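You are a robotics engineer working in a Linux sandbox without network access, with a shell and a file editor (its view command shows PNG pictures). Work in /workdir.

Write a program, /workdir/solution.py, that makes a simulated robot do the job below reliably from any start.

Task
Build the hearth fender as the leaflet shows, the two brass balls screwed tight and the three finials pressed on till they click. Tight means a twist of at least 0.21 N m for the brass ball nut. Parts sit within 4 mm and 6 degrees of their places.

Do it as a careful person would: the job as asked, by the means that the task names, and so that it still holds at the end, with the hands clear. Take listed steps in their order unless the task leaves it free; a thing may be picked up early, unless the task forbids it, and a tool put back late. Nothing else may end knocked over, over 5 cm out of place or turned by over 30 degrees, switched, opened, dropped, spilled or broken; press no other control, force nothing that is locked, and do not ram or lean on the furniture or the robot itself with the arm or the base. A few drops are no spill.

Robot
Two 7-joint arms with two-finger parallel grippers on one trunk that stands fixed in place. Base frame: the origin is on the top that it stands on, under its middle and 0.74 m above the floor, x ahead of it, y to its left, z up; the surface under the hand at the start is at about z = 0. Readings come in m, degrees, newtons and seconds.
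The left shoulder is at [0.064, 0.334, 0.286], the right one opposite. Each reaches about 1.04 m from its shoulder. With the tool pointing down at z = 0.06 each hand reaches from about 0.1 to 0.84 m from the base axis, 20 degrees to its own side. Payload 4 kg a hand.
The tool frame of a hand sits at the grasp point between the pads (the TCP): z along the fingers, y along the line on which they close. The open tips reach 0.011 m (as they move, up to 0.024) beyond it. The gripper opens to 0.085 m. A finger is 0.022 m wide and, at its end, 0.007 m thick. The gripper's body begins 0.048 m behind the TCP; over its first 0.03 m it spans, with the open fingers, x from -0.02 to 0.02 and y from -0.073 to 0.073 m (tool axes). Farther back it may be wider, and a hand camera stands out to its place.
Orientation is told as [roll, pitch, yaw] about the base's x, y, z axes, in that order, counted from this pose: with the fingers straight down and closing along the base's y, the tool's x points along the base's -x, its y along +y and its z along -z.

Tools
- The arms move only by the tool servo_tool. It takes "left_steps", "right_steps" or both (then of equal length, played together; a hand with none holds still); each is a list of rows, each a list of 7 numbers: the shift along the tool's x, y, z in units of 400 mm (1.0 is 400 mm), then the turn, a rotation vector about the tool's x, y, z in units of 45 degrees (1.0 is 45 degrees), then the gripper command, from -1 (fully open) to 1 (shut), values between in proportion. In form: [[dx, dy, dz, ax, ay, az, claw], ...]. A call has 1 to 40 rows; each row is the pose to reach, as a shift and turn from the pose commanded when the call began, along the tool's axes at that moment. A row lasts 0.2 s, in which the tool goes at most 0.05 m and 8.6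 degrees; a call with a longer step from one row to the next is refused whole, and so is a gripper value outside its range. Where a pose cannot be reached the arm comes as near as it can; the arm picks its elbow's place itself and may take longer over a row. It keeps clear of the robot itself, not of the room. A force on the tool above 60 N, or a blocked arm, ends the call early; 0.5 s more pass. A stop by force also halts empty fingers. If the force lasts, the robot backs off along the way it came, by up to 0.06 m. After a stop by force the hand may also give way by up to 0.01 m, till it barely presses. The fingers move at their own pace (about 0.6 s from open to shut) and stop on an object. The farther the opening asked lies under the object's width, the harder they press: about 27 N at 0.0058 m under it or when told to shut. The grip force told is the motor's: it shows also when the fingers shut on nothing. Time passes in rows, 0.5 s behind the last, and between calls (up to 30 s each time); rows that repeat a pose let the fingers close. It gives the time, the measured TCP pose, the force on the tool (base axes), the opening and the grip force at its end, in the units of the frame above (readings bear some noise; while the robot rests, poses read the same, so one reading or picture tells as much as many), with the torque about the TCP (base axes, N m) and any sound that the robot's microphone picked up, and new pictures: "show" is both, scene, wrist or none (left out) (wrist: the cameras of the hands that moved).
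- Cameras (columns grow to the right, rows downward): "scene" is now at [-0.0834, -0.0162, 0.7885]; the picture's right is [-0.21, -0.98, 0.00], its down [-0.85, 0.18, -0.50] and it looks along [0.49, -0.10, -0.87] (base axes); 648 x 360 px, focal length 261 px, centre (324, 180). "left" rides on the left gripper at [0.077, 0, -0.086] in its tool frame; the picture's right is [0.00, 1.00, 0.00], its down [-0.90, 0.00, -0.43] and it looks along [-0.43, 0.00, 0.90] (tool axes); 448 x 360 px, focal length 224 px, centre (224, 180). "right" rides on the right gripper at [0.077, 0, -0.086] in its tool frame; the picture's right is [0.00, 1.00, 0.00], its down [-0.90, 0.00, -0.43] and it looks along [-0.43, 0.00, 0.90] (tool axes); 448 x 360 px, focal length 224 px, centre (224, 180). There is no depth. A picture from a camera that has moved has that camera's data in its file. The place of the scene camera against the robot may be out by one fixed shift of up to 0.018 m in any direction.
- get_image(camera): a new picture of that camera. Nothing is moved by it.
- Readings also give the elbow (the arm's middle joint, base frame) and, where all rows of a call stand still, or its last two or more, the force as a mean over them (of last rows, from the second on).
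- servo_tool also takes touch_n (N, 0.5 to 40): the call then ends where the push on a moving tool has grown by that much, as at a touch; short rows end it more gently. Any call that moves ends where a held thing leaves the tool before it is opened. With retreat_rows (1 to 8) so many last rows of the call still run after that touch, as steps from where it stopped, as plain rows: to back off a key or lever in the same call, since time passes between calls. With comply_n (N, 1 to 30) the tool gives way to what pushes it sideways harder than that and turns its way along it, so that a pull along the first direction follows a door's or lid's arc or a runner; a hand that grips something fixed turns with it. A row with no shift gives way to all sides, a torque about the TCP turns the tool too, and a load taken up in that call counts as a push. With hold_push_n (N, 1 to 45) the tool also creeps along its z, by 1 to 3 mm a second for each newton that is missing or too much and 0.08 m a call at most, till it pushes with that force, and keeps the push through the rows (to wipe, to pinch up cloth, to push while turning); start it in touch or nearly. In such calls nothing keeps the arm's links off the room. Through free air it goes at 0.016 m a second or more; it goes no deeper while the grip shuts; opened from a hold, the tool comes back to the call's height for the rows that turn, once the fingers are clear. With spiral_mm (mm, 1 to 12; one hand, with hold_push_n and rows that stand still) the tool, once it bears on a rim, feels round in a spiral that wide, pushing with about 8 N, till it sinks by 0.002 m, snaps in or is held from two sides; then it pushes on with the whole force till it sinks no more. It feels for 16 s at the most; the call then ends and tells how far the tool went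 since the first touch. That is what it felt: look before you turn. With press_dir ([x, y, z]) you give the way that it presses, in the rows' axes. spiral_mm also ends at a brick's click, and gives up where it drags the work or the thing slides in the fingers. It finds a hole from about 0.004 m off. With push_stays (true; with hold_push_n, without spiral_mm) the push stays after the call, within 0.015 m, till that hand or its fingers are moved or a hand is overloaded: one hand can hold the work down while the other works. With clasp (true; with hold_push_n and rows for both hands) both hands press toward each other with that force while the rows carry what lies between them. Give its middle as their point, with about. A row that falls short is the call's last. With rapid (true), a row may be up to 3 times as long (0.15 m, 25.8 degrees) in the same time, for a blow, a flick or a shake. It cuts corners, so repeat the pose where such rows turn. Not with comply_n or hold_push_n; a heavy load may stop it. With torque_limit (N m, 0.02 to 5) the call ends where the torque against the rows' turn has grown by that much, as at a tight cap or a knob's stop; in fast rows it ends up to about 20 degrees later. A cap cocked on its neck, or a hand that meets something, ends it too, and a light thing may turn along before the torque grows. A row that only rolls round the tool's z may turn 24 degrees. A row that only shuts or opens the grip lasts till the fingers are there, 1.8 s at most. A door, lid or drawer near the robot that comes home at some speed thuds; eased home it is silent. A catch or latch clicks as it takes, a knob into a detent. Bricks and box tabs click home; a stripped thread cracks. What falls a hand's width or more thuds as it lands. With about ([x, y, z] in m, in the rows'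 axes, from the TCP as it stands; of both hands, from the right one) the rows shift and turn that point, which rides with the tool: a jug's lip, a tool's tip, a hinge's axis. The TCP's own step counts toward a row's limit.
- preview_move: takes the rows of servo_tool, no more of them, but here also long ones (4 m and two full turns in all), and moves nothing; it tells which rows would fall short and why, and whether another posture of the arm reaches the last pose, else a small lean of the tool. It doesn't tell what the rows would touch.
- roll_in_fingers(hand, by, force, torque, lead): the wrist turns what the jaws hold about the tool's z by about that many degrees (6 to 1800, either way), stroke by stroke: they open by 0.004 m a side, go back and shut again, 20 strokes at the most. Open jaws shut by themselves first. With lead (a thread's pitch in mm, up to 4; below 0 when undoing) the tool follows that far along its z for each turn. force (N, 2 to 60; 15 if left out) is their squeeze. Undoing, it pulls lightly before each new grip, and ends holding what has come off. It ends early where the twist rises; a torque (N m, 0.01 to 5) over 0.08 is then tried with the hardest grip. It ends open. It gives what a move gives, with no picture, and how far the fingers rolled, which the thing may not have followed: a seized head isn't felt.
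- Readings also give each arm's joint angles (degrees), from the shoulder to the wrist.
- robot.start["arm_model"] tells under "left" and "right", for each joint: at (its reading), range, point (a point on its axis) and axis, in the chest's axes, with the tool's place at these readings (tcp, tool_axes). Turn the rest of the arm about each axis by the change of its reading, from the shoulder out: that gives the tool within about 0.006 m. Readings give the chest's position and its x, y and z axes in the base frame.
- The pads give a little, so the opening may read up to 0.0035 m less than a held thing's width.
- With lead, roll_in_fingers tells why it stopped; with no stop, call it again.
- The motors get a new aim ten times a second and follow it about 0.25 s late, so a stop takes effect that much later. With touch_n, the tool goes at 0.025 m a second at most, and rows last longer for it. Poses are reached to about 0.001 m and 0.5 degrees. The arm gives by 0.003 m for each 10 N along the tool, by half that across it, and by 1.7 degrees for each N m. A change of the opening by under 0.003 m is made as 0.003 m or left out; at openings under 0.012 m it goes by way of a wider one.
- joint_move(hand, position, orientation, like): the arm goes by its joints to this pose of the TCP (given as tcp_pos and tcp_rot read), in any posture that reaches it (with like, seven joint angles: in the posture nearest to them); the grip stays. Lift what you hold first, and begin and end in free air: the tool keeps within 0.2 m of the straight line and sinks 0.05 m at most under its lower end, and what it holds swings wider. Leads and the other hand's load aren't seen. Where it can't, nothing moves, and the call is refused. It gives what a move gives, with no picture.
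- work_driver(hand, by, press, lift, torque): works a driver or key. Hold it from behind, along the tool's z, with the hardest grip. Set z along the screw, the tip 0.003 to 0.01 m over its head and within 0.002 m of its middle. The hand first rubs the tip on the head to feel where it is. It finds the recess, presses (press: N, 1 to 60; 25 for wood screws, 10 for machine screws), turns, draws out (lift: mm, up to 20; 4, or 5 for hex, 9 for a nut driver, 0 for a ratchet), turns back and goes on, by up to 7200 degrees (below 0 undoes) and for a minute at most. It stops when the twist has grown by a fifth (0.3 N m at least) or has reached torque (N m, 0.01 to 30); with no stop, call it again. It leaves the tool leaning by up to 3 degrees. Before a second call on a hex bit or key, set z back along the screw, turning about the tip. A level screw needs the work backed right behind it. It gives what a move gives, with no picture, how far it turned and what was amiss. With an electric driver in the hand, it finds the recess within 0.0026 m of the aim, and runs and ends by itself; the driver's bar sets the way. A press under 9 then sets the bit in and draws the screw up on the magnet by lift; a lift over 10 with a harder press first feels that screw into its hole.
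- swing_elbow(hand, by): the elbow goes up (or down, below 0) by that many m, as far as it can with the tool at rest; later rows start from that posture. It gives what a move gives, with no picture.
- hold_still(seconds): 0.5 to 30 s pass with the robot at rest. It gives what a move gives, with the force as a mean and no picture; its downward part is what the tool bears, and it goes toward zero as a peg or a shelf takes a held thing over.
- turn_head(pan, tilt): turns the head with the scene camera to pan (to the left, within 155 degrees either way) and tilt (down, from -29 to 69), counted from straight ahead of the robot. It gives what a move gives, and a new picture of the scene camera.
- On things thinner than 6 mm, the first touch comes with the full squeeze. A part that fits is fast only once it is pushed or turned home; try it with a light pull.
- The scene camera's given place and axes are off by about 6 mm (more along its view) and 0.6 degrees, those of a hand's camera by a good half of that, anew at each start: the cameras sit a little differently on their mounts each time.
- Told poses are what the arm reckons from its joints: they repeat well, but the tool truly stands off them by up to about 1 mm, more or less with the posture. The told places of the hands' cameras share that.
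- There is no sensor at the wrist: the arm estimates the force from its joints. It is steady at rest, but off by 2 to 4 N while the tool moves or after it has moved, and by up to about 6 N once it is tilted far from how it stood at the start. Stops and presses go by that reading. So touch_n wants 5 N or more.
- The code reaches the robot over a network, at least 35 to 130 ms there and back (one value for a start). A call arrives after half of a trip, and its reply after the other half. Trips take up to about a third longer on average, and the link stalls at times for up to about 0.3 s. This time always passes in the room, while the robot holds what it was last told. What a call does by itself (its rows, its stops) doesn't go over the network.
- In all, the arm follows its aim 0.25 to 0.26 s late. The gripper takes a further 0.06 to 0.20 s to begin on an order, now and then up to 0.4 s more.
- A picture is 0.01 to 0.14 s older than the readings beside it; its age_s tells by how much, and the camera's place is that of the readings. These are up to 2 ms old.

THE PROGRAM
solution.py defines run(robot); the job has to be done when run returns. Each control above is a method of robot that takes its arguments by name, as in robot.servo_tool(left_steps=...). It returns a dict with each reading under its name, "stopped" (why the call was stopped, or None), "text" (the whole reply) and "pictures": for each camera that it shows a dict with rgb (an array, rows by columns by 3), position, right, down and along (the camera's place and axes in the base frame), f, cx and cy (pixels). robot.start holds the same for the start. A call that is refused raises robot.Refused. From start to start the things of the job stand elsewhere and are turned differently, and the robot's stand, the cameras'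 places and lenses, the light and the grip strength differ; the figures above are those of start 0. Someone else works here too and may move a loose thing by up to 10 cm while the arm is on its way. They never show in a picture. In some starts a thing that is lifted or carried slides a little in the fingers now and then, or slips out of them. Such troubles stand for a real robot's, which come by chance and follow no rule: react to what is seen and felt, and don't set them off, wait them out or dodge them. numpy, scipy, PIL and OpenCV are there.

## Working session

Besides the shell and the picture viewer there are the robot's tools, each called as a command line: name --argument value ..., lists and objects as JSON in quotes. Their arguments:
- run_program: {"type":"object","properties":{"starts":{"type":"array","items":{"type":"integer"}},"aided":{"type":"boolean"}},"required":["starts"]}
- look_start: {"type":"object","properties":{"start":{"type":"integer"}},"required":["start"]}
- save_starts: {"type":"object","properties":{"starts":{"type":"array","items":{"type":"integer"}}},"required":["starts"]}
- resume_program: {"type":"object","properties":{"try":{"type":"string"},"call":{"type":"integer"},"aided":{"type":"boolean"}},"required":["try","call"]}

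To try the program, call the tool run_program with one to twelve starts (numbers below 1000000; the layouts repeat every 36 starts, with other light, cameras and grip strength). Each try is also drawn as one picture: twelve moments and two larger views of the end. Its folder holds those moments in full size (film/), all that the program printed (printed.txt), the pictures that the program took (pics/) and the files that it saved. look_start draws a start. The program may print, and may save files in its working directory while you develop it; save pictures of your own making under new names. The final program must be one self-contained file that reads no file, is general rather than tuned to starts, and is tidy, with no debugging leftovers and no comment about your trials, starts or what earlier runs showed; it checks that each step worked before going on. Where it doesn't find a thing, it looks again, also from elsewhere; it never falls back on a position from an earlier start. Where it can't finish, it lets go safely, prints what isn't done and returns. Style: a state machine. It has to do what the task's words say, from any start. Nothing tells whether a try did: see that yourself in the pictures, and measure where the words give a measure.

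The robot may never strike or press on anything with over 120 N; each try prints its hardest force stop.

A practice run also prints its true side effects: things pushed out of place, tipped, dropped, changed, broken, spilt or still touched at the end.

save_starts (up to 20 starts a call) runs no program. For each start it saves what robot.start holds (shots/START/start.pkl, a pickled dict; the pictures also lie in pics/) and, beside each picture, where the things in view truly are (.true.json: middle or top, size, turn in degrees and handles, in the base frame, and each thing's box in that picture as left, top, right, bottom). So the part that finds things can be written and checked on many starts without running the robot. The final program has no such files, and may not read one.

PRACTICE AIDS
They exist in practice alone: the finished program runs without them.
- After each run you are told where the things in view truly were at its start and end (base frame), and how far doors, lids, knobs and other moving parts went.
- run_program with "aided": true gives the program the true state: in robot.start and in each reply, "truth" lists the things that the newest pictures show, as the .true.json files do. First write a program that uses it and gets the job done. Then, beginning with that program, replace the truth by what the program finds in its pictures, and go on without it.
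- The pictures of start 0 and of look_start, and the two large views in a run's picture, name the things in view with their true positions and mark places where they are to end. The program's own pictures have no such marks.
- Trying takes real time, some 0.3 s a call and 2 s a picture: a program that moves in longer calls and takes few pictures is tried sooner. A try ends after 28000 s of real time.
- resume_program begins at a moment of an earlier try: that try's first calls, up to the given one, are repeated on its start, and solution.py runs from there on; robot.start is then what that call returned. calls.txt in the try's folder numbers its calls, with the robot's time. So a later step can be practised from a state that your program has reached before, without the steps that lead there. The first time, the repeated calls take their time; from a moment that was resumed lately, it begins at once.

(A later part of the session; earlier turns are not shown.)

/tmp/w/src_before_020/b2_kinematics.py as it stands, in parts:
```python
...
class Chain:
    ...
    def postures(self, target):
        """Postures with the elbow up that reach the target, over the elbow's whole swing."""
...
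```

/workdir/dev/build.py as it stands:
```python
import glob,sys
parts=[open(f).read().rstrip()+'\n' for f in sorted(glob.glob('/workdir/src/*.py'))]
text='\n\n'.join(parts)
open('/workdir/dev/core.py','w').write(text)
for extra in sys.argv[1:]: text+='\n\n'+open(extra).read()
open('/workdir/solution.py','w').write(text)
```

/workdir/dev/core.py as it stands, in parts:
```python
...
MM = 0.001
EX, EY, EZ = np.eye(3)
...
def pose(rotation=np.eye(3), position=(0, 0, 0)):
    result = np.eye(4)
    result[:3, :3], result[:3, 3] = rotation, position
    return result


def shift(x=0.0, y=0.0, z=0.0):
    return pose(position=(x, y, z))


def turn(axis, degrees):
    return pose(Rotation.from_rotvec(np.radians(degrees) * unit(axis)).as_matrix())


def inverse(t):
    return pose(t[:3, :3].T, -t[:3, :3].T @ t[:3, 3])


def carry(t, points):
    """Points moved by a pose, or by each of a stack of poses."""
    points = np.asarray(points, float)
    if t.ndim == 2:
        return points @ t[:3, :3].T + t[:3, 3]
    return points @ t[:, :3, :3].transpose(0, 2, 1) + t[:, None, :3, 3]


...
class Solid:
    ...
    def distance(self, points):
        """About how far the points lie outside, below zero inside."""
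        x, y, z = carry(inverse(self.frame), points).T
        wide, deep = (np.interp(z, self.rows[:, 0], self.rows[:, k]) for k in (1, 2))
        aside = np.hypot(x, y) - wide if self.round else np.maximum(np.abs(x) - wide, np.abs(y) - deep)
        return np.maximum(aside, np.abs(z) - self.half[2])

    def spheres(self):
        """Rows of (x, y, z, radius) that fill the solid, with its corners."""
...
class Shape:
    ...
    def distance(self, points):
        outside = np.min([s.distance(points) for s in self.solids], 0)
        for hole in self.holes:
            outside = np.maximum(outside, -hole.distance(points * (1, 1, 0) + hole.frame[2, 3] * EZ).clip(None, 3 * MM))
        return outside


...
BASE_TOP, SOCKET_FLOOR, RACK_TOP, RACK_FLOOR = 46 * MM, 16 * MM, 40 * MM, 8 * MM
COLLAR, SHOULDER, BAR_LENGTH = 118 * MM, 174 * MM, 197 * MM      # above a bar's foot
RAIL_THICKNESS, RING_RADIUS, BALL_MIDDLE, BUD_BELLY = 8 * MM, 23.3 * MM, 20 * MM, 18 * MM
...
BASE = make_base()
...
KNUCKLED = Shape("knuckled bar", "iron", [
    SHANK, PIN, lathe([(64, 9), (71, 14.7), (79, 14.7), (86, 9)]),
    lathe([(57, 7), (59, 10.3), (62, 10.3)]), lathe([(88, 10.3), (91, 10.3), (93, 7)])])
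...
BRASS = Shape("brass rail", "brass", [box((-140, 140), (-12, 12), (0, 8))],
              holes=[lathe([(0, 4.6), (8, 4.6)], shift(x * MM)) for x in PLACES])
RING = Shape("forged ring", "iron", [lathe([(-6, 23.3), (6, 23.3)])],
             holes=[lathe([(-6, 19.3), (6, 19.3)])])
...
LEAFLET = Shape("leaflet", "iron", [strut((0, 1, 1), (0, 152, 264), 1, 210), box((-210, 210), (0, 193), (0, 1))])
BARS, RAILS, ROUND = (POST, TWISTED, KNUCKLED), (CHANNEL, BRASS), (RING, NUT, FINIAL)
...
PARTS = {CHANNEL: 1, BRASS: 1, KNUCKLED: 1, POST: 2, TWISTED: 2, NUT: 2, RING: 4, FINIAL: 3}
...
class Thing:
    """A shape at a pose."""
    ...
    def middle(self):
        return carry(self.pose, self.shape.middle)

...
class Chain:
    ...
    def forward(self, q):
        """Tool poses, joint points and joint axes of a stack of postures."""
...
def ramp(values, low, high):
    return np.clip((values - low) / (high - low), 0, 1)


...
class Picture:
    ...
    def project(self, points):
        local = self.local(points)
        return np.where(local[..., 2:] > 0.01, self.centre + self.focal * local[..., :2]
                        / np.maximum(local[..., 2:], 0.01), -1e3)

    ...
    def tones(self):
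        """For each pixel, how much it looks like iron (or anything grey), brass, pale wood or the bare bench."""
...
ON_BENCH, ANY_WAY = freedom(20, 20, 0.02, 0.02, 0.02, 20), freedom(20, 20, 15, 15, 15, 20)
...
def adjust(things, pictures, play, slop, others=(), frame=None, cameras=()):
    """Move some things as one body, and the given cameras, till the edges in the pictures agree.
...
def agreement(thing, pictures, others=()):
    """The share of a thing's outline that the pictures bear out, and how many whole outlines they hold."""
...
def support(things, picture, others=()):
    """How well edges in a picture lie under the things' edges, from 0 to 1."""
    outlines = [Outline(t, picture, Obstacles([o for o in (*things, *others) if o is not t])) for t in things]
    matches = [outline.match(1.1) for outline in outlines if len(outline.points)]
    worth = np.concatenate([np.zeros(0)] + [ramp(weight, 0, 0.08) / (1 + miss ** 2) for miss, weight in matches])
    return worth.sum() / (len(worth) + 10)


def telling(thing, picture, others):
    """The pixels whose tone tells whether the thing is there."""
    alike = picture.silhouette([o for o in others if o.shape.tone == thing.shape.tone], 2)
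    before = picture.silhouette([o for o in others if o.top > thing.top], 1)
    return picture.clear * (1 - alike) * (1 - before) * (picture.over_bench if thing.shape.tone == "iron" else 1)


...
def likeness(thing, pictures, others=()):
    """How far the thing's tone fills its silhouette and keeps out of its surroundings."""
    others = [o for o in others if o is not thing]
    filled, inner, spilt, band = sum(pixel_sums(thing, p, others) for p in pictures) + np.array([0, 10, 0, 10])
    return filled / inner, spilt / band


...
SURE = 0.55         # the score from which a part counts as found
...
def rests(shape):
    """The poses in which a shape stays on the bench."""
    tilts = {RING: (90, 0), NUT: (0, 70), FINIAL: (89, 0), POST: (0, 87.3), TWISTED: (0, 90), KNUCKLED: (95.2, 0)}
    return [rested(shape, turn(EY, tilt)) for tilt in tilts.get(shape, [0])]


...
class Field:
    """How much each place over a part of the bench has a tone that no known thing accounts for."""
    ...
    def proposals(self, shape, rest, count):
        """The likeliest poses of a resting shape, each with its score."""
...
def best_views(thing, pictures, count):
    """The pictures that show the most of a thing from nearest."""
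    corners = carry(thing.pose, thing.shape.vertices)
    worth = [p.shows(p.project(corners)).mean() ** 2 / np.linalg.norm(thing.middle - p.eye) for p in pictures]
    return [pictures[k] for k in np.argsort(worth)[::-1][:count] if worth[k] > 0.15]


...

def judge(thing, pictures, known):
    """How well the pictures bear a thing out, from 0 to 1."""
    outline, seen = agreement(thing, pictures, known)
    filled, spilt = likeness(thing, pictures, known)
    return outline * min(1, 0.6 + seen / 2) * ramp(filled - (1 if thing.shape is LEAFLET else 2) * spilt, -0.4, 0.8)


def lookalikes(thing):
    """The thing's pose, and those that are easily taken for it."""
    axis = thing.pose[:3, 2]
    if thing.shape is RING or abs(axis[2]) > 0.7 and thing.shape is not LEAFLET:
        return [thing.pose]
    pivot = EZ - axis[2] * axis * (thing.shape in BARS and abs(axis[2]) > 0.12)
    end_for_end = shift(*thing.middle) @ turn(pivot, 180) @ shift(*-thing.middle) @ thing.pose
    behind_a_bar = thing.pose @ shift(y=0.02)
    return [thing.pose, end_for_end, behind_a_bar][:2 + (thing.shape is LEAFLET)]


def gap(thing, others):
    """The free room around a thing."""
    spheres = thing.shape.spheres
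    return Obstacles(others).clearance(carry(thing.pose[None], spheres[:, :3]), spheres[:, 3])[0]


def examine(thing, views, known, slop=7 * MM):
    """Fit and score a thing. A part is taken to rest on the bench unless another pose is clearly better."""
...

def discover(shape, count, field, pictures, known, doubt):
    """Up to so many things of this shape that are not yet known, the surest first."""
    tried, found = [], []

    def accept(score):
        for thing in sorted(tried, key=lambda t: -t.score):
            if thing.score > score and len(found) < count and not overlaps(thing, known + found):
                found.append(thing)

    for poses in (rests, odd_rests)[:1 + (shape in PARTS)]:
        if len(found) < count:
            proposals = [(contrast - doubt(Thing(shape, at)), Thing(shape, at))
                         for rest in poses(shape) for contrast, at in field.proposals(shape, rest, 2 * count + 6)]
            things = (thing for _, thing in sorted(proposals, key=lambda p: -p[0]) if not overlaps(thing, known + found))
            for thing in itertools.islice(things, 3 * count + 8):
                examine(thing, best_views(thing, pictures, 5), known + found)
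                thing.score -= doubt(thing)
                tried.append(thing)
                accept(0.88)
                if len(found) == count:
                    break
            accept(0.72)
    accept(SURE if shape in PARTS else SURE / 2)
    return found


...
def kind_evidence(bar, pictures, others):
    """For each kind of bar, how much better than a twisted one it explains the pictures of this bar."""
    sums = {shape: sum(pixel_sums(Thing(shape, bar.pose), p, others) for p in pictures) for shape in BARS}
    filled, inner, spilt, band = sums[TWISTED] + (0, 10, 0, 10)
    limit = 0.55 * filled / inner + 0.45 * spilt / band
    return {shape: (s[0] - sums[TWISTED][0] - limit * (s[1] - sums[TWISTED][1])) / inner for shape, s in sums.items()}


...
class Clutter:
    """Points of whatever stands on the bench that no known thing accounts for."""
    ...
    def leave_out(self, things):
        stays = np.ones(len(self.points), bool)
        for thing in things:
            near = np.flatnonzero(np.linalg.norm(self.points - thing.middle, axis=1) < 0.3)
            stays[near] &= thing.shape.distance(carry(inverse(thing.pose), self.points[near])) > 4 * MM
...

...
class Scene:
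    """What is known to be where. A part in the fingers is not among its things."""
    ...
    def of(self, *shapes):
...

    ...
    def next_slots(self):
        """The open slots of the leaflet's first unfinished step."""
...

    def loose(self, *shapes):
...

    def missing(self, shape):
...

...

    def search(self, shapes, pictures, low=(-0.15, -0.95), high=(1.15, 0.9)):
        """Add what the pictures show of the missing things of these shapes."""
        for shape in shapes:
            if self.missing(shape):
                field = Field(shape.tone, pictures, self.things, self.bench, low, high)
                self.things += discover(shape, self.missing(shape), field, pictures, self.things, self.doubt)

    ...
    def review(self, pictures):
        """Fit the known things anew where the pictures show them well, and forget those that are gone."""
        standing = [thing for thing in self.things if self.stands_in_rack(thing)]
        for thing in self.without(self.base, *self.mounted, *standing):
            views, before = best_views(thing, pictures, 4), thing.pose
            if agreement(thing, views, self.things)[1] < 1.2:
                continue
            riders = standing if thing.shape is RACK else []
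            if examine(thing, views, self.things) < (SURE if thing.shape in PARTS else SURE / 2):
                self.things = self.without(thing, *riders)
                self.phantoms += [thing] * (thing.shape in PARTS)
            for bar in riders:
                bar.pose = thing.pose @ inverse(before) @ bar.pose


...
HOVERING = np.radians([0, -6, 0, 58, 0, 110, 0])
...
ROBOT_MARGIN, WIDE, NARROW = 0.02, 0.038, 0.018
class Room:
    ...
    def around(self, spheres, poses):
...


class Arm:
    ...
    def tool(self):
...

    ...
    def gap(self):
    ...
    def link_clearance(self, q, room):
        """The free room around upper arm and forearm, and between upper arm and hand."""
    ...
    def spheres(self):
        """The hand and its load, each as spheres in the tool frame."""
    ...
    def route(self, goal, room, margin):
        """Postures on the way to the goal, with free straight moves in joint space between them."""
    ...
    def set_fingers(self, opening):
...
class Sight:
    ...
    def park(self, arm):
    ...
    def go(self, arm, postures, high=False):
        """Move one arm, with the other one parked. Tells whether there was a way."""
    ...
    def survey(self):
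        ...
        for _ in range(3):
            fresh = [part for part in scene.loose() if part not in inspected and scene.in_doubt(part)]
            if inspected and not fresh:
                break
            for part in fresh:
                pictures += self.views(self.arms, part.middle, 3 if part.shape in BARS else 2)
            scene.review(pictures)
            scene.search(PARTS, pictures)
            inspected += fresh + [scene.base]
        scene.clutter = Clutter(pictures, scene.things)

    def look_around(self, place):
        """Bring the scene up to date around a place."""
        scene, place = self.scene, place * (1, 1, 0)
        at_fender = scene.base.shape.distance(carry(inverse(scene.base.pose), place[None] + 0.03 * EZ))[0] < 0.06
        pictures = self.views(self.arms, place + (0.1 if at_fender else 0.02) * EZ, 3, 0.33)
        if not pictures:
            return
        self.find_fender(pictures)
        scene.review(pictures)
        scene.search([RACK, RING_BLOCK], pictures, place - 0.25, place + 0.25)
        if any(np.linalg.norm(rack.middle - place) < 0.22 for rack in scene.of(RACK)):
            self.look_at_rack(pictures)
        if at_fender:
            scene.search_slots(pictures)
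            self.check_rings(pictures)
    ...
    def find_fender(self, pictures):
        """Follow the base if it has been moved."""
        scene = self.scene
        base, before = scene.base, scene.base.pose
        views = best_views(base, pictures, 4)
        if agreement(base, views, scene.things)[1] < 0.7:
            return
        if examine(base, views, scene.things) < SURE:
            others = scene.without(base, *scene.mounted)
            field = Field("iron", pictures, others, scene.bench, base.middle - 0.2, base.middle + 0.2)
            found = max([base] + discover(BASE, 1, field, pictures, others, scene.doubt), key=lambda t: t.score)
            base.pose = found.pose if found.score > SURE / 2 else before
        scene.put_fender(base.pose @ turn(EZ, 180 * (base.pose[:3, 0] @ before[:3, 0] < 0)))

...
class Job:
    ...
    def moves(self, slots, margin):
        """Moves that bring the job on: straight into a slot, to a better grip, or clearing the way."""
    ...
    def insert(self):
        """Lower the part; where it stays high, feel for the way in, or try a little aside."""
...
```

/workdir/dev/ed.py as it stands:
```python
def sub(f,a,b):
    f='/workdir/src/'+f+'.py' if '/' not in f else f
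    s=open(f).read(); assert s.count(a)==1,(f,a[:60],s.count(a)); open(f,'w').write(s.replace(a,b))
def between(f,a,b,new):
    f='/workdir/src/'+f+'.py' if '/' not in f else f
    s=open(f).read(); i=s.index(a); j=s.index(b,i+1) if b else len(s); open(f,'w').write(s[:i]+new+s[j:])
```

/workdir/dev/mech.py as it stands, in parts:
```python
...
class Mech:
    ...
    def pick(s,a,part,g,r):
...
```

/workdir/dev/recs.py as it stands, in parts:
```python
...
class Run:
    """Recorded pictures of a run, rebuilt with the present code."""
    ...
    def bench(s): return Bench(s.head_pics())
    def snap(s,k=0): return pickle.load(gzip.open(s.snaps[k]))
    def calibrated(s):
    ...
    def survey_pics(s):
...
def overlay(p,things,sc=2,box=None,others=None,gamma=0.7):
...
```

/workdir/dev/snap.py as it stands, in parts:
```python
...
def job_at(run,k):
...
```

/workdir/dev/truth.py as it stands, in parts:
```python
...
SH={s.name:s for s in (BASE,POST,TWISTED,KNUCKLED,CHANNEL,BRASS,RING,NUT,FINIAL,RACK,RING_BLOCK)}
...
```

```bash
cd /workdir && cat > /tmp/w/kb5.py <<'EOF'
import os; os.environ['OPENBLAS_NUM_THREADS']='1'
import sys; sys.path[:0]=['/workdir/dev']
from recs import *
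np.set_printoptions(precision=3,suppress=True)
ims=[]
for run,mid,yaw in (('016_start65',(0.539,0.138),-89),('016_start69',(0.562,-0.161),16),('016_start42',(0.441,-0.034),190)):
    R=Run(run,upto=110).calibrated(); P=R.survey_pics(); s=R.snap(0)
    old=[Thing(SH[a],p) for a,p,_ in s['things']]
    sc=Scene(R.bench); sc.things=[t for t in old if t.shape is not KNUCKLED]
    sc.review(P); sc.search([BRASS],P); kn=sc.things
    F=Field('iron',P,kn,R.bench,(-0.15,-0.95),(1.15,0.9))
    print(run,[(round(float(c),2),np.round(Thing(KNUCKLED,a).middle[:2],2).tolist()) for c,a in F.proposals(KNUCKLED,rests(KNUCKLED)[0],8)])
    k=Thing(KNUCKLED,shift(*mid)@turn(EZ,yaw)@rests(KNUCKLED)[0]); V=best_views(k,P,5)
    print('examine',examine(k,V,kn),k.middle,k.pose[:3,2],agreement(k,V,kn),likeness(k,V,kn),kind_evidence(k,V,kn).values(),[v.n for v in V],[ (t.middle) for t in old if t.shape is KNUCKLED])
    for v in V: print('  ',v.n,np.array(agreement(k,[v],kn)),np.array(likeness(k,[v],kn)),support([k],v,kn))
    for v in V[:3]: ims.append(overlay(v,[k],2,(k.middle,440,360),kn+[k]))
cv2.imwrite('/tmp/a.png',np.vstack([np.hstack(ims[i:i+3]) for i in range(0,len(ims),3)])[:,:,::-1])
EOF
python3 /tmp/w/kb5.py
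```

```text
016_start65 [(0.59, [0.53, 0.13]), (0.51, [0.53, 0.17]), (0.45, [0.28, 0.7]), (0.44, [0.49, 0.7]), (0.43, [0.23, 0.7]), (0.42, [0.39, 0.7]), (0.39, [0.53, 0.11]), (0.45, [0.34, 0.71])]
examine 0.011828167757917384 [0.537 0.136 0.013] [ 0.047  0.995 -0.091] (np.float64(0.2586111430504068), np.float64(2.5962116790915886)) (np.float64(0.9421756334038844), np.float64(0.6436454545088826)) dict_values([np.float64(0.023954556088830656), np.float64(0.0), np.float64(0.012885412195045583)]) [47, 60, 56, 45, 58] []
   47 [0.28  0.342] [0.952 0.534] 0.429458490521477
   60 [0.316 0.581] [0.669 0.65 ] 0.4242987586154113
   56 [0.488 0.582] [0.935 0.38 ] 0.4059732877355825
   45 [0.085 0.575] [0.815 0.954] 0.4167121129685217
   58 [0.076 0.517] [0.828 0.883] 0.38749852251986994
016_start69 [(0.58, [0.56, -0.16]), (0.43, [0.59, -0.15]), (0.43, [1.15, 0.12]), (0.39, [1.06, 0.11]), (0.38, [1.15, 0.07]), (0.42, [0.52, -0.18]), (0.44, [0.22, 0.08]), (0.37, [1.14, 0.01])]
examine 0.46700350569107346 [ 0.562 -0.162  0.013] [ 0.958  0.274 -0.091] (np.float64(0.680941829837981), np.float64(3.696749109910434)) (np.float64(0.7939387188299233), np.float64(0.18547737708026849)) dict_values([np.float64(-0.004774723192444675), np.float64(0.0), np.float64(0.0002511310839868083)]) [58, 56, 47, 54, 37] [array([1.15 , 0.067, 0.013])]
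   58 [0.608 0.749] [0.834 0.267] 0.761095597246057
   56 [0.887 0.863] [0.895 0.037] 0.7807838519666443
   47 [0.633 0.717] [0.785 0.215] 0.6732039119745368
   54 [0.609 0.685] [0.702 0.18 ] 0.7714685887714204
   37 [0.548 0.683] [0.646 0.21 ] 0.49103600151007415
016_start42 [(0.46, [0.49, 0.69]), (0.46, [0.44, -0.03]), (0.44, [0.39, 0.7]), (0.44, [0.28, 0.7]), (0.46, [0.44, 0.69]), (0.35, [0.76, 0.33]), (0.44, [0.75, -0.21]), (0.41, [0.75, -0.25])]
examine 0.8077591600488033 [ 0.441 -0.034  0.018] [-0.958 -0.147 -0.245] (np.float64(0.8389709500707297), np.float64(3.7189494405250416)) (np.float64(0.8749855550130209), np.float64(0.03835940347621118)) dict_values([np.float64(-0.03251185498133544), np.float64(0.0), np.float64(0.041903965612905186)]) [66, 68, 56, 46, 48] [array([ 0.486, -0.027,  0.029])]
   66 [0.76 0.93] [0.777 0.023] 0.7490919493450068
   68 [0.912 0.914] [0.95  0.071] 0.7108377299341607
   56 [0.902 0.543] [0.936 0.014] 0.7824479614150526
   46 [0.671 0.627] [0.803 0.097] 0.4033141599709488
   48 [0.856 0.704] [0.865 0.015] 0.2562971871496073
```

View /tmp/a.png

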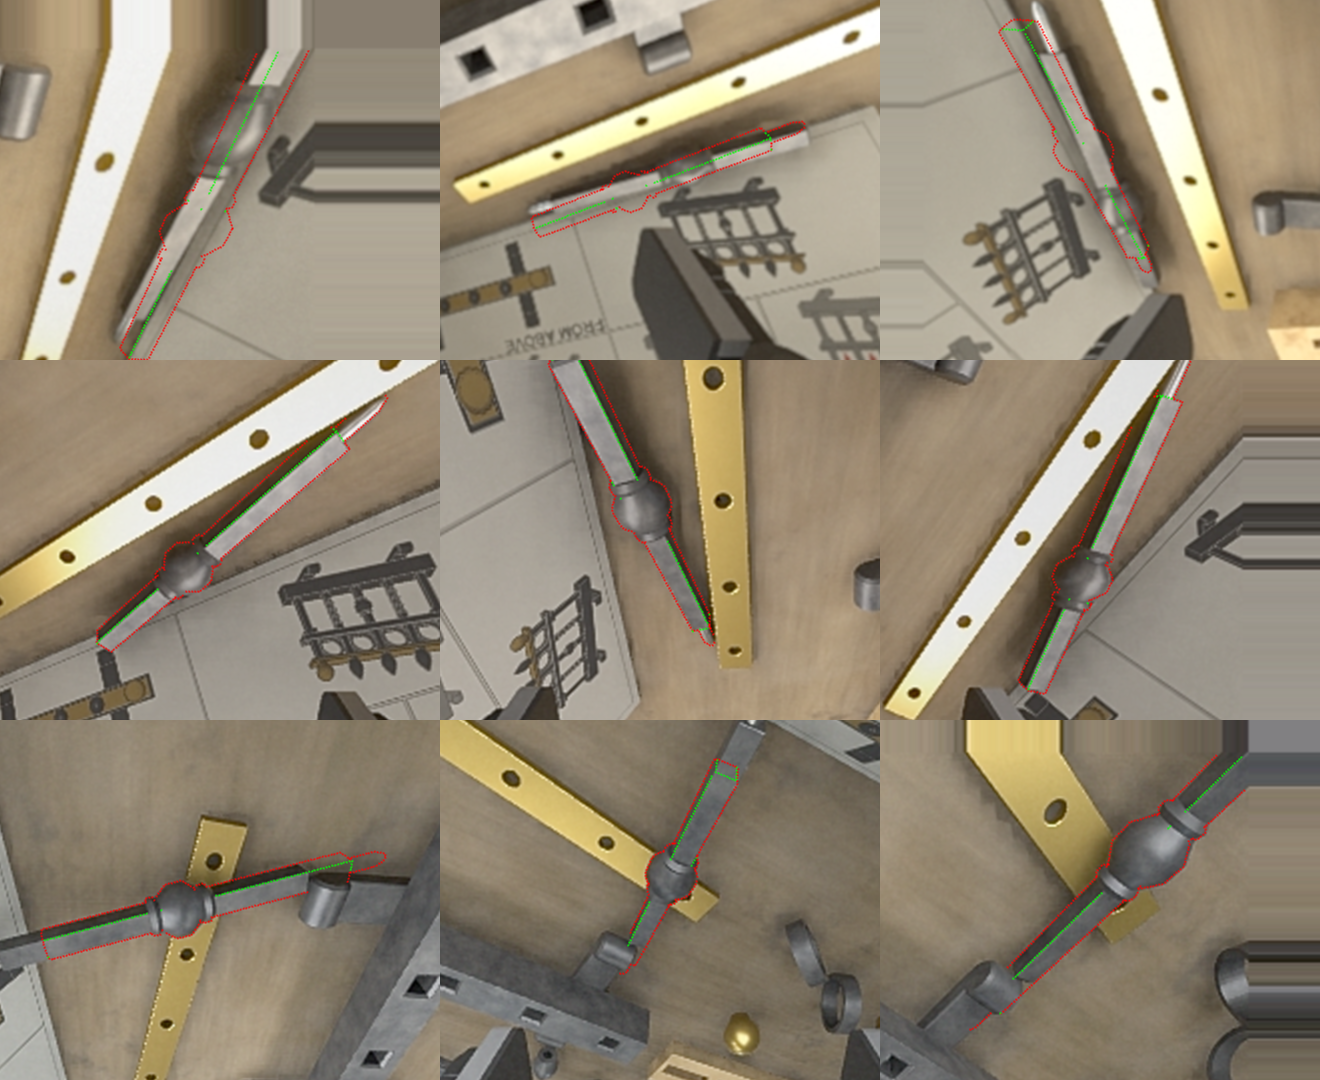

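```bash
cd /workdir && cat > /tmp/w/e5.py <<'EOF'
import sys; sys.path.insert(0,'/workdir/dev')
from ed import *
between('c3_search','def judge(thing','def gap(thing','''def judge(thing, pictures, known):
    """How well the pictures bear a thing out, from 0 to 1. A long part among things of its tone has its edges left."""
    outline, seen = agreement(thing, pictures, known)
    filled, spilt = likeness(thing, pictures, known)
    score = outline * ramp(filled - (1 if thing.shape is LEAFLET else 2) * spilt, -0.4, 0.8)
    if thing.shape in BARS + RAILS and score < 0.7 < filled:
        edges = np.mean([support([thing], picture, known) for picture in pictures[:3]])
        score = max(score, min(0.7, 2 * edges - 0.7))
    return score * min(1, 0.6 + seen / 2)


def lookalikes(thing):
    """The thing's pose, and those that are easily taken for it."""
    shape, axis = thing.shape, thing.pose[:3, 2]
    if shape is RING or abs(axis[2]) > 0.7 and shape is not LEAFLET:
        return [thing.pose]
    pivot = EZ - axis[2] * axis * (shape in BARS and abs(axis[2]) > 0.12)
    centres = [thing.middle] + [carry(thing.pose, KNUCKLE * EZ)] * (shape is KNUCKLED)
    end_for_end = [shift(*centre) @ turn(pivot, 180) @ shift(*-centre) @ thing.pose for centre in centres]
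    behind_a_bar = [thing.pose @ shift(y=0.02)] * (shape is LEAFLET)
    return [thing.pose, *end_for_end, *behind_a_bar]


''')
sub('b1_shapes','COLLAR, SHOULDER, BAR_LENGTH = 118 * MM, 174 * MM, 197 * MM ','KNUCKLE, COLLAR, SHOULDER, BAR_LENGTH = 75 * MM, 118 * MM, 174 * MM, 197 * MM ')
EOF
python3 /tmp/w/e5.py; python3 dev/build.py; python3 /tmp/w/kb5.py
```

```text
016_start65 [(0.59, [0.53, 0.13]), (0.51, [0.53, 0.17]), (0.45, [0.28, 0.7]), (0.44, [0.49, 0.7]), (0.43, [0.23, 0.7]), (0.42, [0.39, 0.7]), (0.39, [0.53, 0.11]), (0.45, [0.34, 0.71])]
examine 0.1626227603892375 [0.537 0.135 0.013] [ 0.049  0.995 -0.091] (np.float64(0.25415641671115985), np.float64(2.6220888982653907)) (np.float64(0.9366413470519795), np.float64(0.6270528781633435)) dict_values([np.float64(0.0221989954978646), np.float64(0.0), np.float64(0.012970900898863887)]) [47, 60, 56, 45, 58] []
   47 [0.311 0.35 ] [0.946 0.497] 0.44444356966794013
   60 [0.316 0.583] [0.688 0.656] 0.4266745039816376
   56 [0.445 0.587] [0.929 0.346] 0.4228160669342785
   45 [0.092 0.579] [0.831 0.953] 0.42335034074776695
   58 [0.075 0.522] [0.833 0.886] 0.3834837972659917
016_start69 [(0.58, [0.56, -0.16]), (0.43, [0.59, -0.15]), (0.43, [1.15, 0.12]), (0.39, [1.06, 0.11]), (0.38, [1.15, 0.07]), (0.42, [0.52, -0.18]), (0.44, [0.22, 0.08]), (0.37, [1.14, 0.01])]
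examine 0.6975546183287251 [ 0.562 -0.162  0.013] [ 0.958  0.274 -0.091] (np.float64(0.6778756054722835), np.float64(3.695501861525361)) (np.float64(0.798178993430873), np.float64(0.18598688467316618)) dict_values([np.float64(-0.004642578441493737), np.float64(0.0), np.float64(-0.0002445381671274795)]) [58, 56, 47, 54, 37] [array([1.15 , 0.067, 0.013])]
   58 [0.606 0.749] [0.834 0.267] 0.7599159320923916
   56 [0.886 0.864] [0.906 0.037] 0.7782838822375516
   47 [0.629 0.715] [0.785 0.215] 0.6736653868336913
   54 [0.6  0.68] [0.713 0.185] 0.7697277925854927
   37 [0.547 0.687] [0.645 0.21 ] 0.498765776556301
016_start42 [(0.46, [0.49, 0.69]), (0.46, [0.44, -0.03]), (0.44, [0.39, 0.7]), (0.44, [0.28, 0.7]), (0.46, [0.44, 0.69]), (0.35, [0.76, 0.33]), (0.44, [0.75, -0.21]), (0.41, [0.75, -0.25])]
examine 0.8835711430055823 [ 0.486 -0.027  0.03 ] [0.958 0.147 0.246] (np.float64(0.9135711430055823), np.float64(3.3038103741546223)) (np.float64(0.9155760246647261), np.float64(0.017982901099950783)) dict_values([np.float64(-0.029505057764306418), np.float64(0.0), np.float64(0.04157064615024094)]) [66, 68, 56, 46, 48] [array([ 0.486, -0.027,  0.029])]
   66 [0.963 0.792] [0.862 0.001] 0.8177410259860348
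   68 [0.938 0.841] [0.952 0.011] 0.7551717234230769
   56 [0.901 0.311] [0.947 0.001] 0.8067408749424138
   46 [0.787 0.677] [0.898 0.111] 0.43196231045105415
   48 [0.853 0.683] [0.86  0.021] 0.2950695096158364
```

View /tmp/a.png

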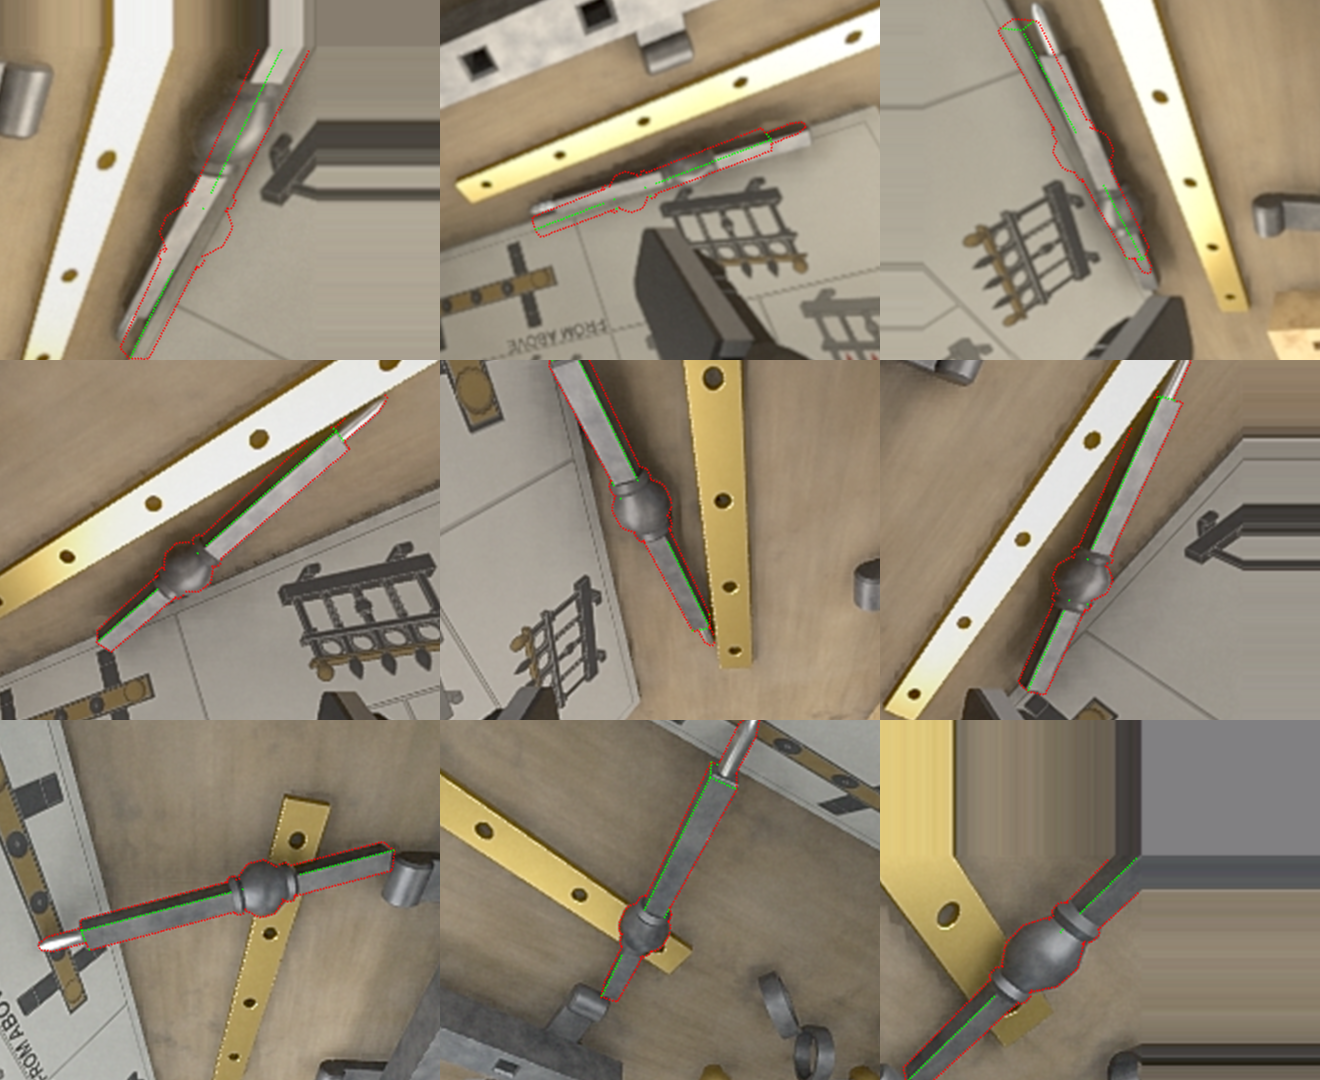

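```bash
cd /workdir && cat > /tmp/w/kb6.py <<'EOF'
import os; os.environ['OPENBLAS_NUM_THREADS']='1'
import sys; sys.path[:0]=['/workdir/dev']
from recs import *
np.set_printoptions(precision=3,suppress=True)
ims=[]
R=Run('016_start65',upto=110).calibrated(); P=R.survey_pics(); s=R.snap(0)
old=[Thing(SH[a],p) for a,p,_ in s['things']]
sc=Scene(R.bench); sc.things=old
sc.review(P); kn=sc.things
print([t.middle for t in kn if t.shape is LEAFLET])
F=Field('iron',P,kn,R.bench,(-0.15,-0.95),(1.15,0.9))
res=[]
for c,a in F.proposals(KNUCKLED,rests(KNUCKLED)[0],3):
    k=Thing(KNUCKLED,a); print(c,k.middle,a[:3,2]); V=best_views(k,P,5); print('  ->',examine(k,V,kn),k.middle,k.pose[:3,2])
for x in (0.524,0.532,0.54):
  for y in (0.125,0.137):
    for yaw in (-94,-88):
        k=Thing(KNUCKLED,shift(x,y)@turn(EZ,yaw)@rests(KNUCKLED)[0]); V=best_views(k,P,5)
        adjust([k],V,ON_BENCH,7*MM,kn); res.append((np.mean([support([k],v,kn) for v in V[:3]]),judge(k,V,kn),k))
        print(x,y,yaw,res[-1][:2],k.middle,k.pose[:3,2])
k=max(res,key=lambda r:r[0])[2]; V=best_views(k,P,5)
for v in V: print('  ',v.n,np.array(agreement(k,[v],kn)),np.array(likeness(k,[v],kn)),support([k],v,kn))
for v in V[:3]: ims.append(overlay(v,[k]+sc.of(LEAFLET),2,(k.middle,440,360),kn+[k]))
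for v in V[:3]:
    c=v.project(k.middle); ims.append(cv2.getRectSubPix(cv2.resize(np.uint8(255*np.dstack([v.tones['iron'],v.tones['iron']*telling(k,v,kn),v.tones['iron']*telling(k,v,kn)])),None,fx=2,fy=2),(440,360),(float(2*c[0]),float(2*c[1]))))
cv2.imwrite('/tmp/a.png',np.vstack([np.hstack(ims[i:i+3]) for i in range(0,len(ims),3)])[:,:,::-1])
EOF
python3 /tmp/w/kb6.py
```

```text
[array([0.642, 0.066, 0.132]), array([0.304, 0.893, 0.132])]
0.5943053 [0.532 0.13  0.013] [ 0.033 -0.995 -0.091]
  -> 0.35062826611483927 [0.53  0.132 0.013] [ 0.007 -0.996 -0.091]
0.50654787 [0.53  0.175 0.013] [ 0.026  0.996 -0.091]
  -> 0.5694557884015841 [0.531 0.133 0.013] [ 0.008 -0.996 -0.091]
0.4457738 [0.281 0.697 0.013] [ 0.026  0.996 -0.091]
  -> 0.2740076899794323 [0.281 0.65  0.013] [ 0.002 -0.996 -0.091]
0.524 0.125 -94 (np.float64(0.3559075256436912), np.float64(0.06843912955948282)) [0.522 0.124 0.013] [-0.089 -0.992 -0.091]
0.524 0.125 -88 (np.float64(0.568514935120985), np.float64(0.43702987024197015)) [0.529 0.13  0.013] [ 0.006 -0.996 -0.091]
0.524 0.137 -94 (np.float64(0.37194718100390106), np.float64(0.06697326069769187)) [0.522 0.133 0.013] [-0.101 -0.991 -0.091]
0.524 0.137 -88 (np.float64(0.4163066058116509), np.float64(0.108027916796019)) [0.523 0.134 0.013] [ 0.106 -0.99  -0.091]
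0.532 0.125 -94 (np.float64(0.4630148338394477), np.float64(0.22602966767889543)) [0.532 0.13  0.013] [-0.036 -0.995 -0.091]
0.532 0.125 -88 (np.float64(0.5678707937394664), np.float64(0.43574158747893277)) [0.53  0.131 0.013] [ 0.008 -0.996 -0.091]
0.532 0.137 -94 (np.float64(0.5536418027379324), np.float64(0.40728360547586484)) [0.53  0.132 0.013] [-0.003 -0.996 -0.091]
0.532 0.137 -88 (np.float64(0.5696264859993011), np.float64(0.43925297199860225)) [0.53  0.132 0.013] [ 0.007 -0.996 -0.091]
0.54 0.125 -94 (np.float64(0.38656999187970903), np.float64(0.0731399837594181)) [0.539 0.126 0.013] [-0.017 -0.996 -0.091]
0.54 0.125 -88 (np.float64(0.3761664148521507), np.float64(0.05233282970430142)) [0.539 0.124 0.013] [ 0.018 -0.996 -0.091]
0.54 0.137 -94 (np.float64(0.39105864450638), np.float64(0.08211728901276005)) [0.539 0.136 0.013] [-0.025 -0.996 -0.091]
0.54 0.137 -88 (np.float64(0.35466540226965976), np.float64(0.00933080453931956)) [0.54  0.135 0.013] [ 0.014 -0.996 -0.091]
   47 [0.34  0.381] [0.83  0.098] 0.5135697300211056
   56 [0.448 0.645] [0.734 0.059] 0.581913429135933
   60 [0.361 0.589] [0.864 0.536] 0.6133962988408646
   45 [0.215 0.593] [0.969 0.834] 0.6098944953270952
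   58 [0.18  0.515] [0.971 0.753] 0.5935695846771603
```

View /tmp/a.png

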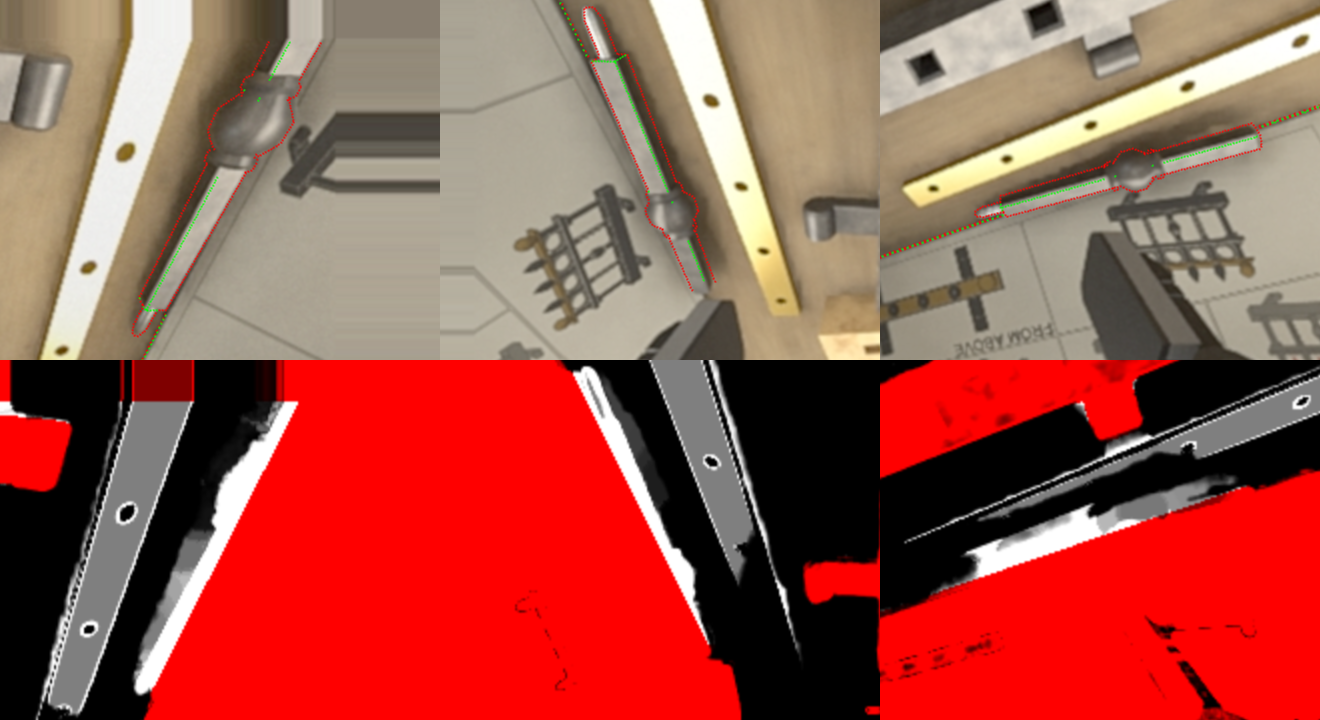

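```bash
cd /workdir && cat > /tmp/w/e6.py <<'EOF'
import sys; sys.path.insert(0,'/workdir/dev')
from ed import *
sub('c3_search','def discover(shape, count, field, pictures, known, doubt):','def discover(shape, count, field, pictures, known, doubt, least):')
sub('c3_search','''    accept(SURE if shape in PARTS else SURE / 2)
''','''    accept(least)
''')
sub('d_scene','''    def search(self, shapes, pictures, low=(-0.15, -0.95), high=(1.15, 0.9)):''','''    def search(self, shapes, pictures, low=(-0.15, -0.95), high=(1.15, 0.9), least=SURE):''')
sub('d_scene','''                self.things += discover(shape, self.missing(shape), field, pictures, self.things, self.doubt)''',
'''                self.things += discover(shape, self.missing(shape), field, pictures, self.things, self.doubt,
                                        least if shape in PARTS else SURE / 2)''')
sub('g_sight','''            found = max([base] + discover(BASE, 1, field, pictures, others, scene.doubt), key=lambda t: t.score)
''','''            found = max([base] + discover(BASE, 1, field, pictures, others, scene.doubt, 0), key=lambda t: t.score)
''')
sub('g_sight','''            inspected += fresh + [scene.base]
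        scene.clutter = Clutter(pictures, scene.things)
''','''            inspected += fresh + [scene.base]
        self.make_do(pictures)
        scene.clutter = Clutter(pictures, scene.things)

    def make_do(self, pictures):
        """Where the part that comes next is nowhere plain to see, settle on the likeliest one after a closer look."""
        scene, shape = self.scene, self.scene.next_slots[0].shape
        for _ in range(2):
            if not scene.loose(shape):
                scene.search([shape], pictures, least=SURE / 3)
                for part in scene.loose(shape):
                    views = self.views(self.arms, part.middle, 3)
                    pictures += views
                    if examine(part, views, scene.things) < SURE / 2:
                        scene.things.remove(part)
                        scene.phantoms.append(part)
''')
sub('d_scene','''                self.phantoms += [thing] * (thing.shape in PARTS)''','''                self.phantoms += [thing] * (thing.shape in PARTS and thing.score < SURE / 2)''')
EOF
python3 /tmp/w/e6.py; python3 dev/build.py; cat > /tmp/w/kb7.py <<'EOF'
import sys; sys.path[:0]=['/workdir/dev']
from snap import *
import time
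np.set_printoptions(precision=3,suppress=True)
for run,mid,yaw in (('016_start65',(0.531,0.132),-89.6),('016_start69',(0.562,-0.162),16),('016_start59',None,0)):
    job=job_at(run,3 if run[-2:]=='65' else 2); sc=job.scene
    if mid:
        sc.things=[t for t in sc.things if t.shape is not KNUCKLED]+[Thing(KNUCKLED,shift(*mid)@turn(EZ,yaw)@rests(KNUCKLED)[0])]
        if sc.missing(BRASS): sc.things.append(Thing(BRASS,shift(0.54,-0.127)@turn(EZ,-10)))
        else:
            l=sc.of(LEAFLET)[0]; l.pose=l.pose@shift(-0.012,0.019)
        sc.clutter.leave_out(sc.things)
        pts=sc.clutter.points; k=sc.of(KNUCKLED)[0]; print('clutter near',(k.shape.distance(carry(inverse(k.pose),pts))<0.02).sum())
    for a in job.arms: job.sight.park(a)
    for margin in (3*MM,0.5*MM):
        t=time.time(); m=next(job.moves(sc.next_slots[:1],margin),None)
        print(run,[s.shape.name for s in sc.next_slots],margin,m and (m.part.shape.name,m.arm.side,m.slot and sc.slots.index(m.slot),m.goal[:3,3],m.cost,m.pick.opening),'%.0fs'%(time.time()-t))
        if m:
            m.arm.set_fingers(m.pick.opening); print('  go',job.sight.go(m.arm,m.pick.postures),len(m.pick.postures)); break
EOF
python3 /tmp/w/kb7.py
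```

```text
clutter near 0
016_start65 ['knuckled bar', 'twisted bar', 'twisted bar'] 0.003 ('brass rail', 'right', None, array([ 0.525, -0.45 ,  0.   ]), np.float64(2.2794629977358616), 0.048) 1s
  go True 25
clutter near 1199
016_start69 ['knuckled bar', 'twisted bar', 'twisted bar'] 0.003 None 0s
016_start69 ['knuckled bar', 'twisted bar', 'twisted bar'] 0.0005 None 0sTraceback (most recent call last):
  File "/tmp/w/kb7.py", line 14, in <module>
    for a in job.arms: job.sight.park(a)
                       ~~~~~~~~~~~~~~^^^
  File "/workdir/dev/core.py", line 1946, in park
    raise Setback(f"the {arm.side} arm finds no way up")
core.Setback: the right arm finds no way up
```

```bash
cd /workdir && cat > /tmp/w/kb8.py <<'EOF'
import sys; sys.path[:0]=['/workdir/dev']
from snap import *
np.set_printoptions(precision=3,suppress=True,linewidth=150)
job=job_at('016_start59',2); sc=job.scene; L,Rr=job.arms
job.sight.park(L)
print(np.degrees(Rr.q),Rr.tool[:3,3],np.degrees(Rr.parked))
room=job.sight.room(Rr,True,L.q)
for q in (Rr.q,Rr.parked,HOVERING):
    t=Rr.chain.forward(q[None])[0]; print(Rr.link_clearance(q[None],room),room.around(Rr.spheres()[0],t),t[0,:3,3])
print([w.pose[:3,3] for w in sc.bench.walls],sc.bench.low,sc.bench.high,sc.bench.axes)
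for t in sc.of(LEAFLET): print(t.middle,t.score)
EOF
python3 /tmp/w/kb8.py; sed -n 55,66p runs/016_start59/log.txt | cut -c1-120
```

```text
[ 29.2  12.9 -13.1  85.6   2.9  81.9 137.6] [ 0.368 -0.075  0.343] [  0. -20. -12.  60.   0.  60.   0.]
[0.021] [0.04] [ 0.368 -0.075  0.343]
[0.04] [0.04] [ 0.409 -0.216  0.863]
[-0.001] [-0.019] [ 0.359 -0.329  0.604]
[array([ 0.964, -0.38 ,  0.   ])] [-0.08 -0.4 ] [1.992 0.44 ] [[ 1.     0.021 -0.   ]
 [-0.021  1.     0.   ]]
[ 0.514 -0.302  0.132] 1.0
    fender base [0.53, -0.012, 0.023] z[0.0, 0.0, 1.0] 0.87
    leaflet [0.514, -0.302, 0.132] z[-0.0, 0.0, 1.0] 0.83
    bar block [0.826, 0.024, 0.02] z[0.0, 0.0, 1.0] 0.97
    ring block [0.216, 0.08, 0.008] z[0.0, -0.0, 1.0] 0.96
    collared post [0.825, 0.024, 0.106] z[0.0, -0.0, 1.0] 0.65
    collared post [0.872, 0.011, 0.106] z[0.0, -0.0, 1.0] 0.63
    twisted bar [0.779, 0.036, 0.107] z[0.0, 0.01, 1.0] 0.66
    twisted bar [0.918, -0.002, 0.106] z[0.0, 0.0, 1.0] 0.56
    channel rail [0.56, 0.193, 0.006] z[-0.0, 0.0, 1.0] 0.74
    brass rail [0.542, -0.154, 0.004] z[0.0, 0.0, 1.0] 0.88
    knuckled bar [0.39, 0.242, 0.013] z[-0.95, 0.31, -0.09] 0.98
    brass ball nut [0.19, -0.063, 0.017] z[0.0, -0.0, 1.0] 0.94
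```

```bash
cd /workdir && cat >> /tmp/w/kb8.py <<'EOF'
def prof(arm,a,b,room):
    way=a+np.linspace(0,1,11)[:,None]*(b-a); T=arm.chain.forward(way)[0]
    print('link',arm.link_clearance(way,room)); print('hand',room.around(arm.spheres()[0],T))
prof(Rr,Rr.q,Rr.parked,room)
job.link.robot.put('right',Rr.parked); job.link.reply=job.link.robot.state; job.sight.out.clear()
m=next(job.moves(sc.next_slots[:1],3*MM)); print(m.arm.side,np.degrees(m.pick.postures[:8]))
room=job.sight.room(Rr,False)
for q in m.pick.postures[:2]: prof(Rr,Rr.q,q,room); print(Rr.route(q,room,NARROW))
EOF
python3 /tmp/w/kb8.py | tail -n +7; sed -n 1,94p src/b2_kinematics.py | grep -n -A22 "def postures"
```

```text
[ 0.514 -0.302  0.132] 1.0
link [0.021 0.017 0.008 0.009 0.019 0.028 0.031 0.031 0.032 0.037 0.04 ]
hand [0.04 0.04 0.04 0.04 0.04 0.04 0.04 0.04 0.04 0.04 0.04]
right [[  73.159   58.055   -0.      55.222   21.763   68.624  -99.495]
 [  80.121   58.443   17.406   55.722    5.912   66.737  -91.161]
 [  86.551   60.593   34.351   56.179  -10.089   67.061  -82.486]
 [  66.416   59.448  -17.32    54.737   36.993   72.479 -106.801]
 [  91.85    64.293   50.476   56.549  -25.689   69.605  -74.271]
 [  60.573   62.426  -34.035   54.322   51.366   77.911 -112.659]
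 [  56.059   66.651  -49.858   54.008   64.915   84.476 -116.908]
 [ -95.923  -61.211 -145.863   54.53   -10.152   67.265  -80.73 ]]
link [0.04  0.031 0.028 0.008 0.021 0.029 0.04  0.04  0.04  0.04  0.04 ]
hand [0.04 0.04 0.04 0.04 0.04 0.04 0.04 0.04 0.04 0.04 0.02]
None
link [0.04  0.03  0.024 0.009 0.023 0.032 0.04  0.04  0.04  0.04  0.04 ]
hand [0.04 0.04 0.04 0.04 0.04 0.04 0.04 0.04 0.04 0.04 0.02]
None
71:    def postures(self, target):
72-        """Postures with the elbow up that reach the target, over the elbow's whole swing."""
73-        if not self.spans(target):
74-            return np.zeros((0, 7))
75-        chord = self.chord(target)
76-        reach = np.linalg.norm(chord)
77-        axis = chord / reach
78-        along = (self.upper ** 2 - self.fore ** 2 + reach ** 2) / (2 * reach)
79-        up = unit(EZ - axis[2] * axis + 1e-6 * EX)
80-        swing = np.radians(np.arange(-90, 91, 15))[:, None]
81-        out = np.cos(swing) * up + np.sin(swing) * np.cross(axis, up)
82-        elbow = along * axis + np.sqrt(self.upper ** 2 - along ** 2) * out
83-        upper, fore = unit(elbow), unit(chord - elbow)
84-        hinge = self.signs[3] * unit(np.cross(upper, fore))
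85-        bend = self.signs[3] * np.radians(angle(upper, fore))
86-        first = np.stack([np.cross(hinge, upper), hinge, upper], -1)
87-        last = (first @ spins(EY, bend)).transpose(0, 2, 1) @ target[:3, :3] @ self.tool[:3, :3].T
88-        q = np.vstack([np.column_stack([a, bend, b]) for a in zyz(first) for b in zyz(last)])
89-        q = (q * self.signs + np.pi) % (2 * np.pi) - np.pi
90-        q = q[self.slack(q) > 0]
91-        if len(q):
92-            q, reached = self.follow(q, target)
93-            q = q[reached & (self.slack(q) > np.radians(3))]
```

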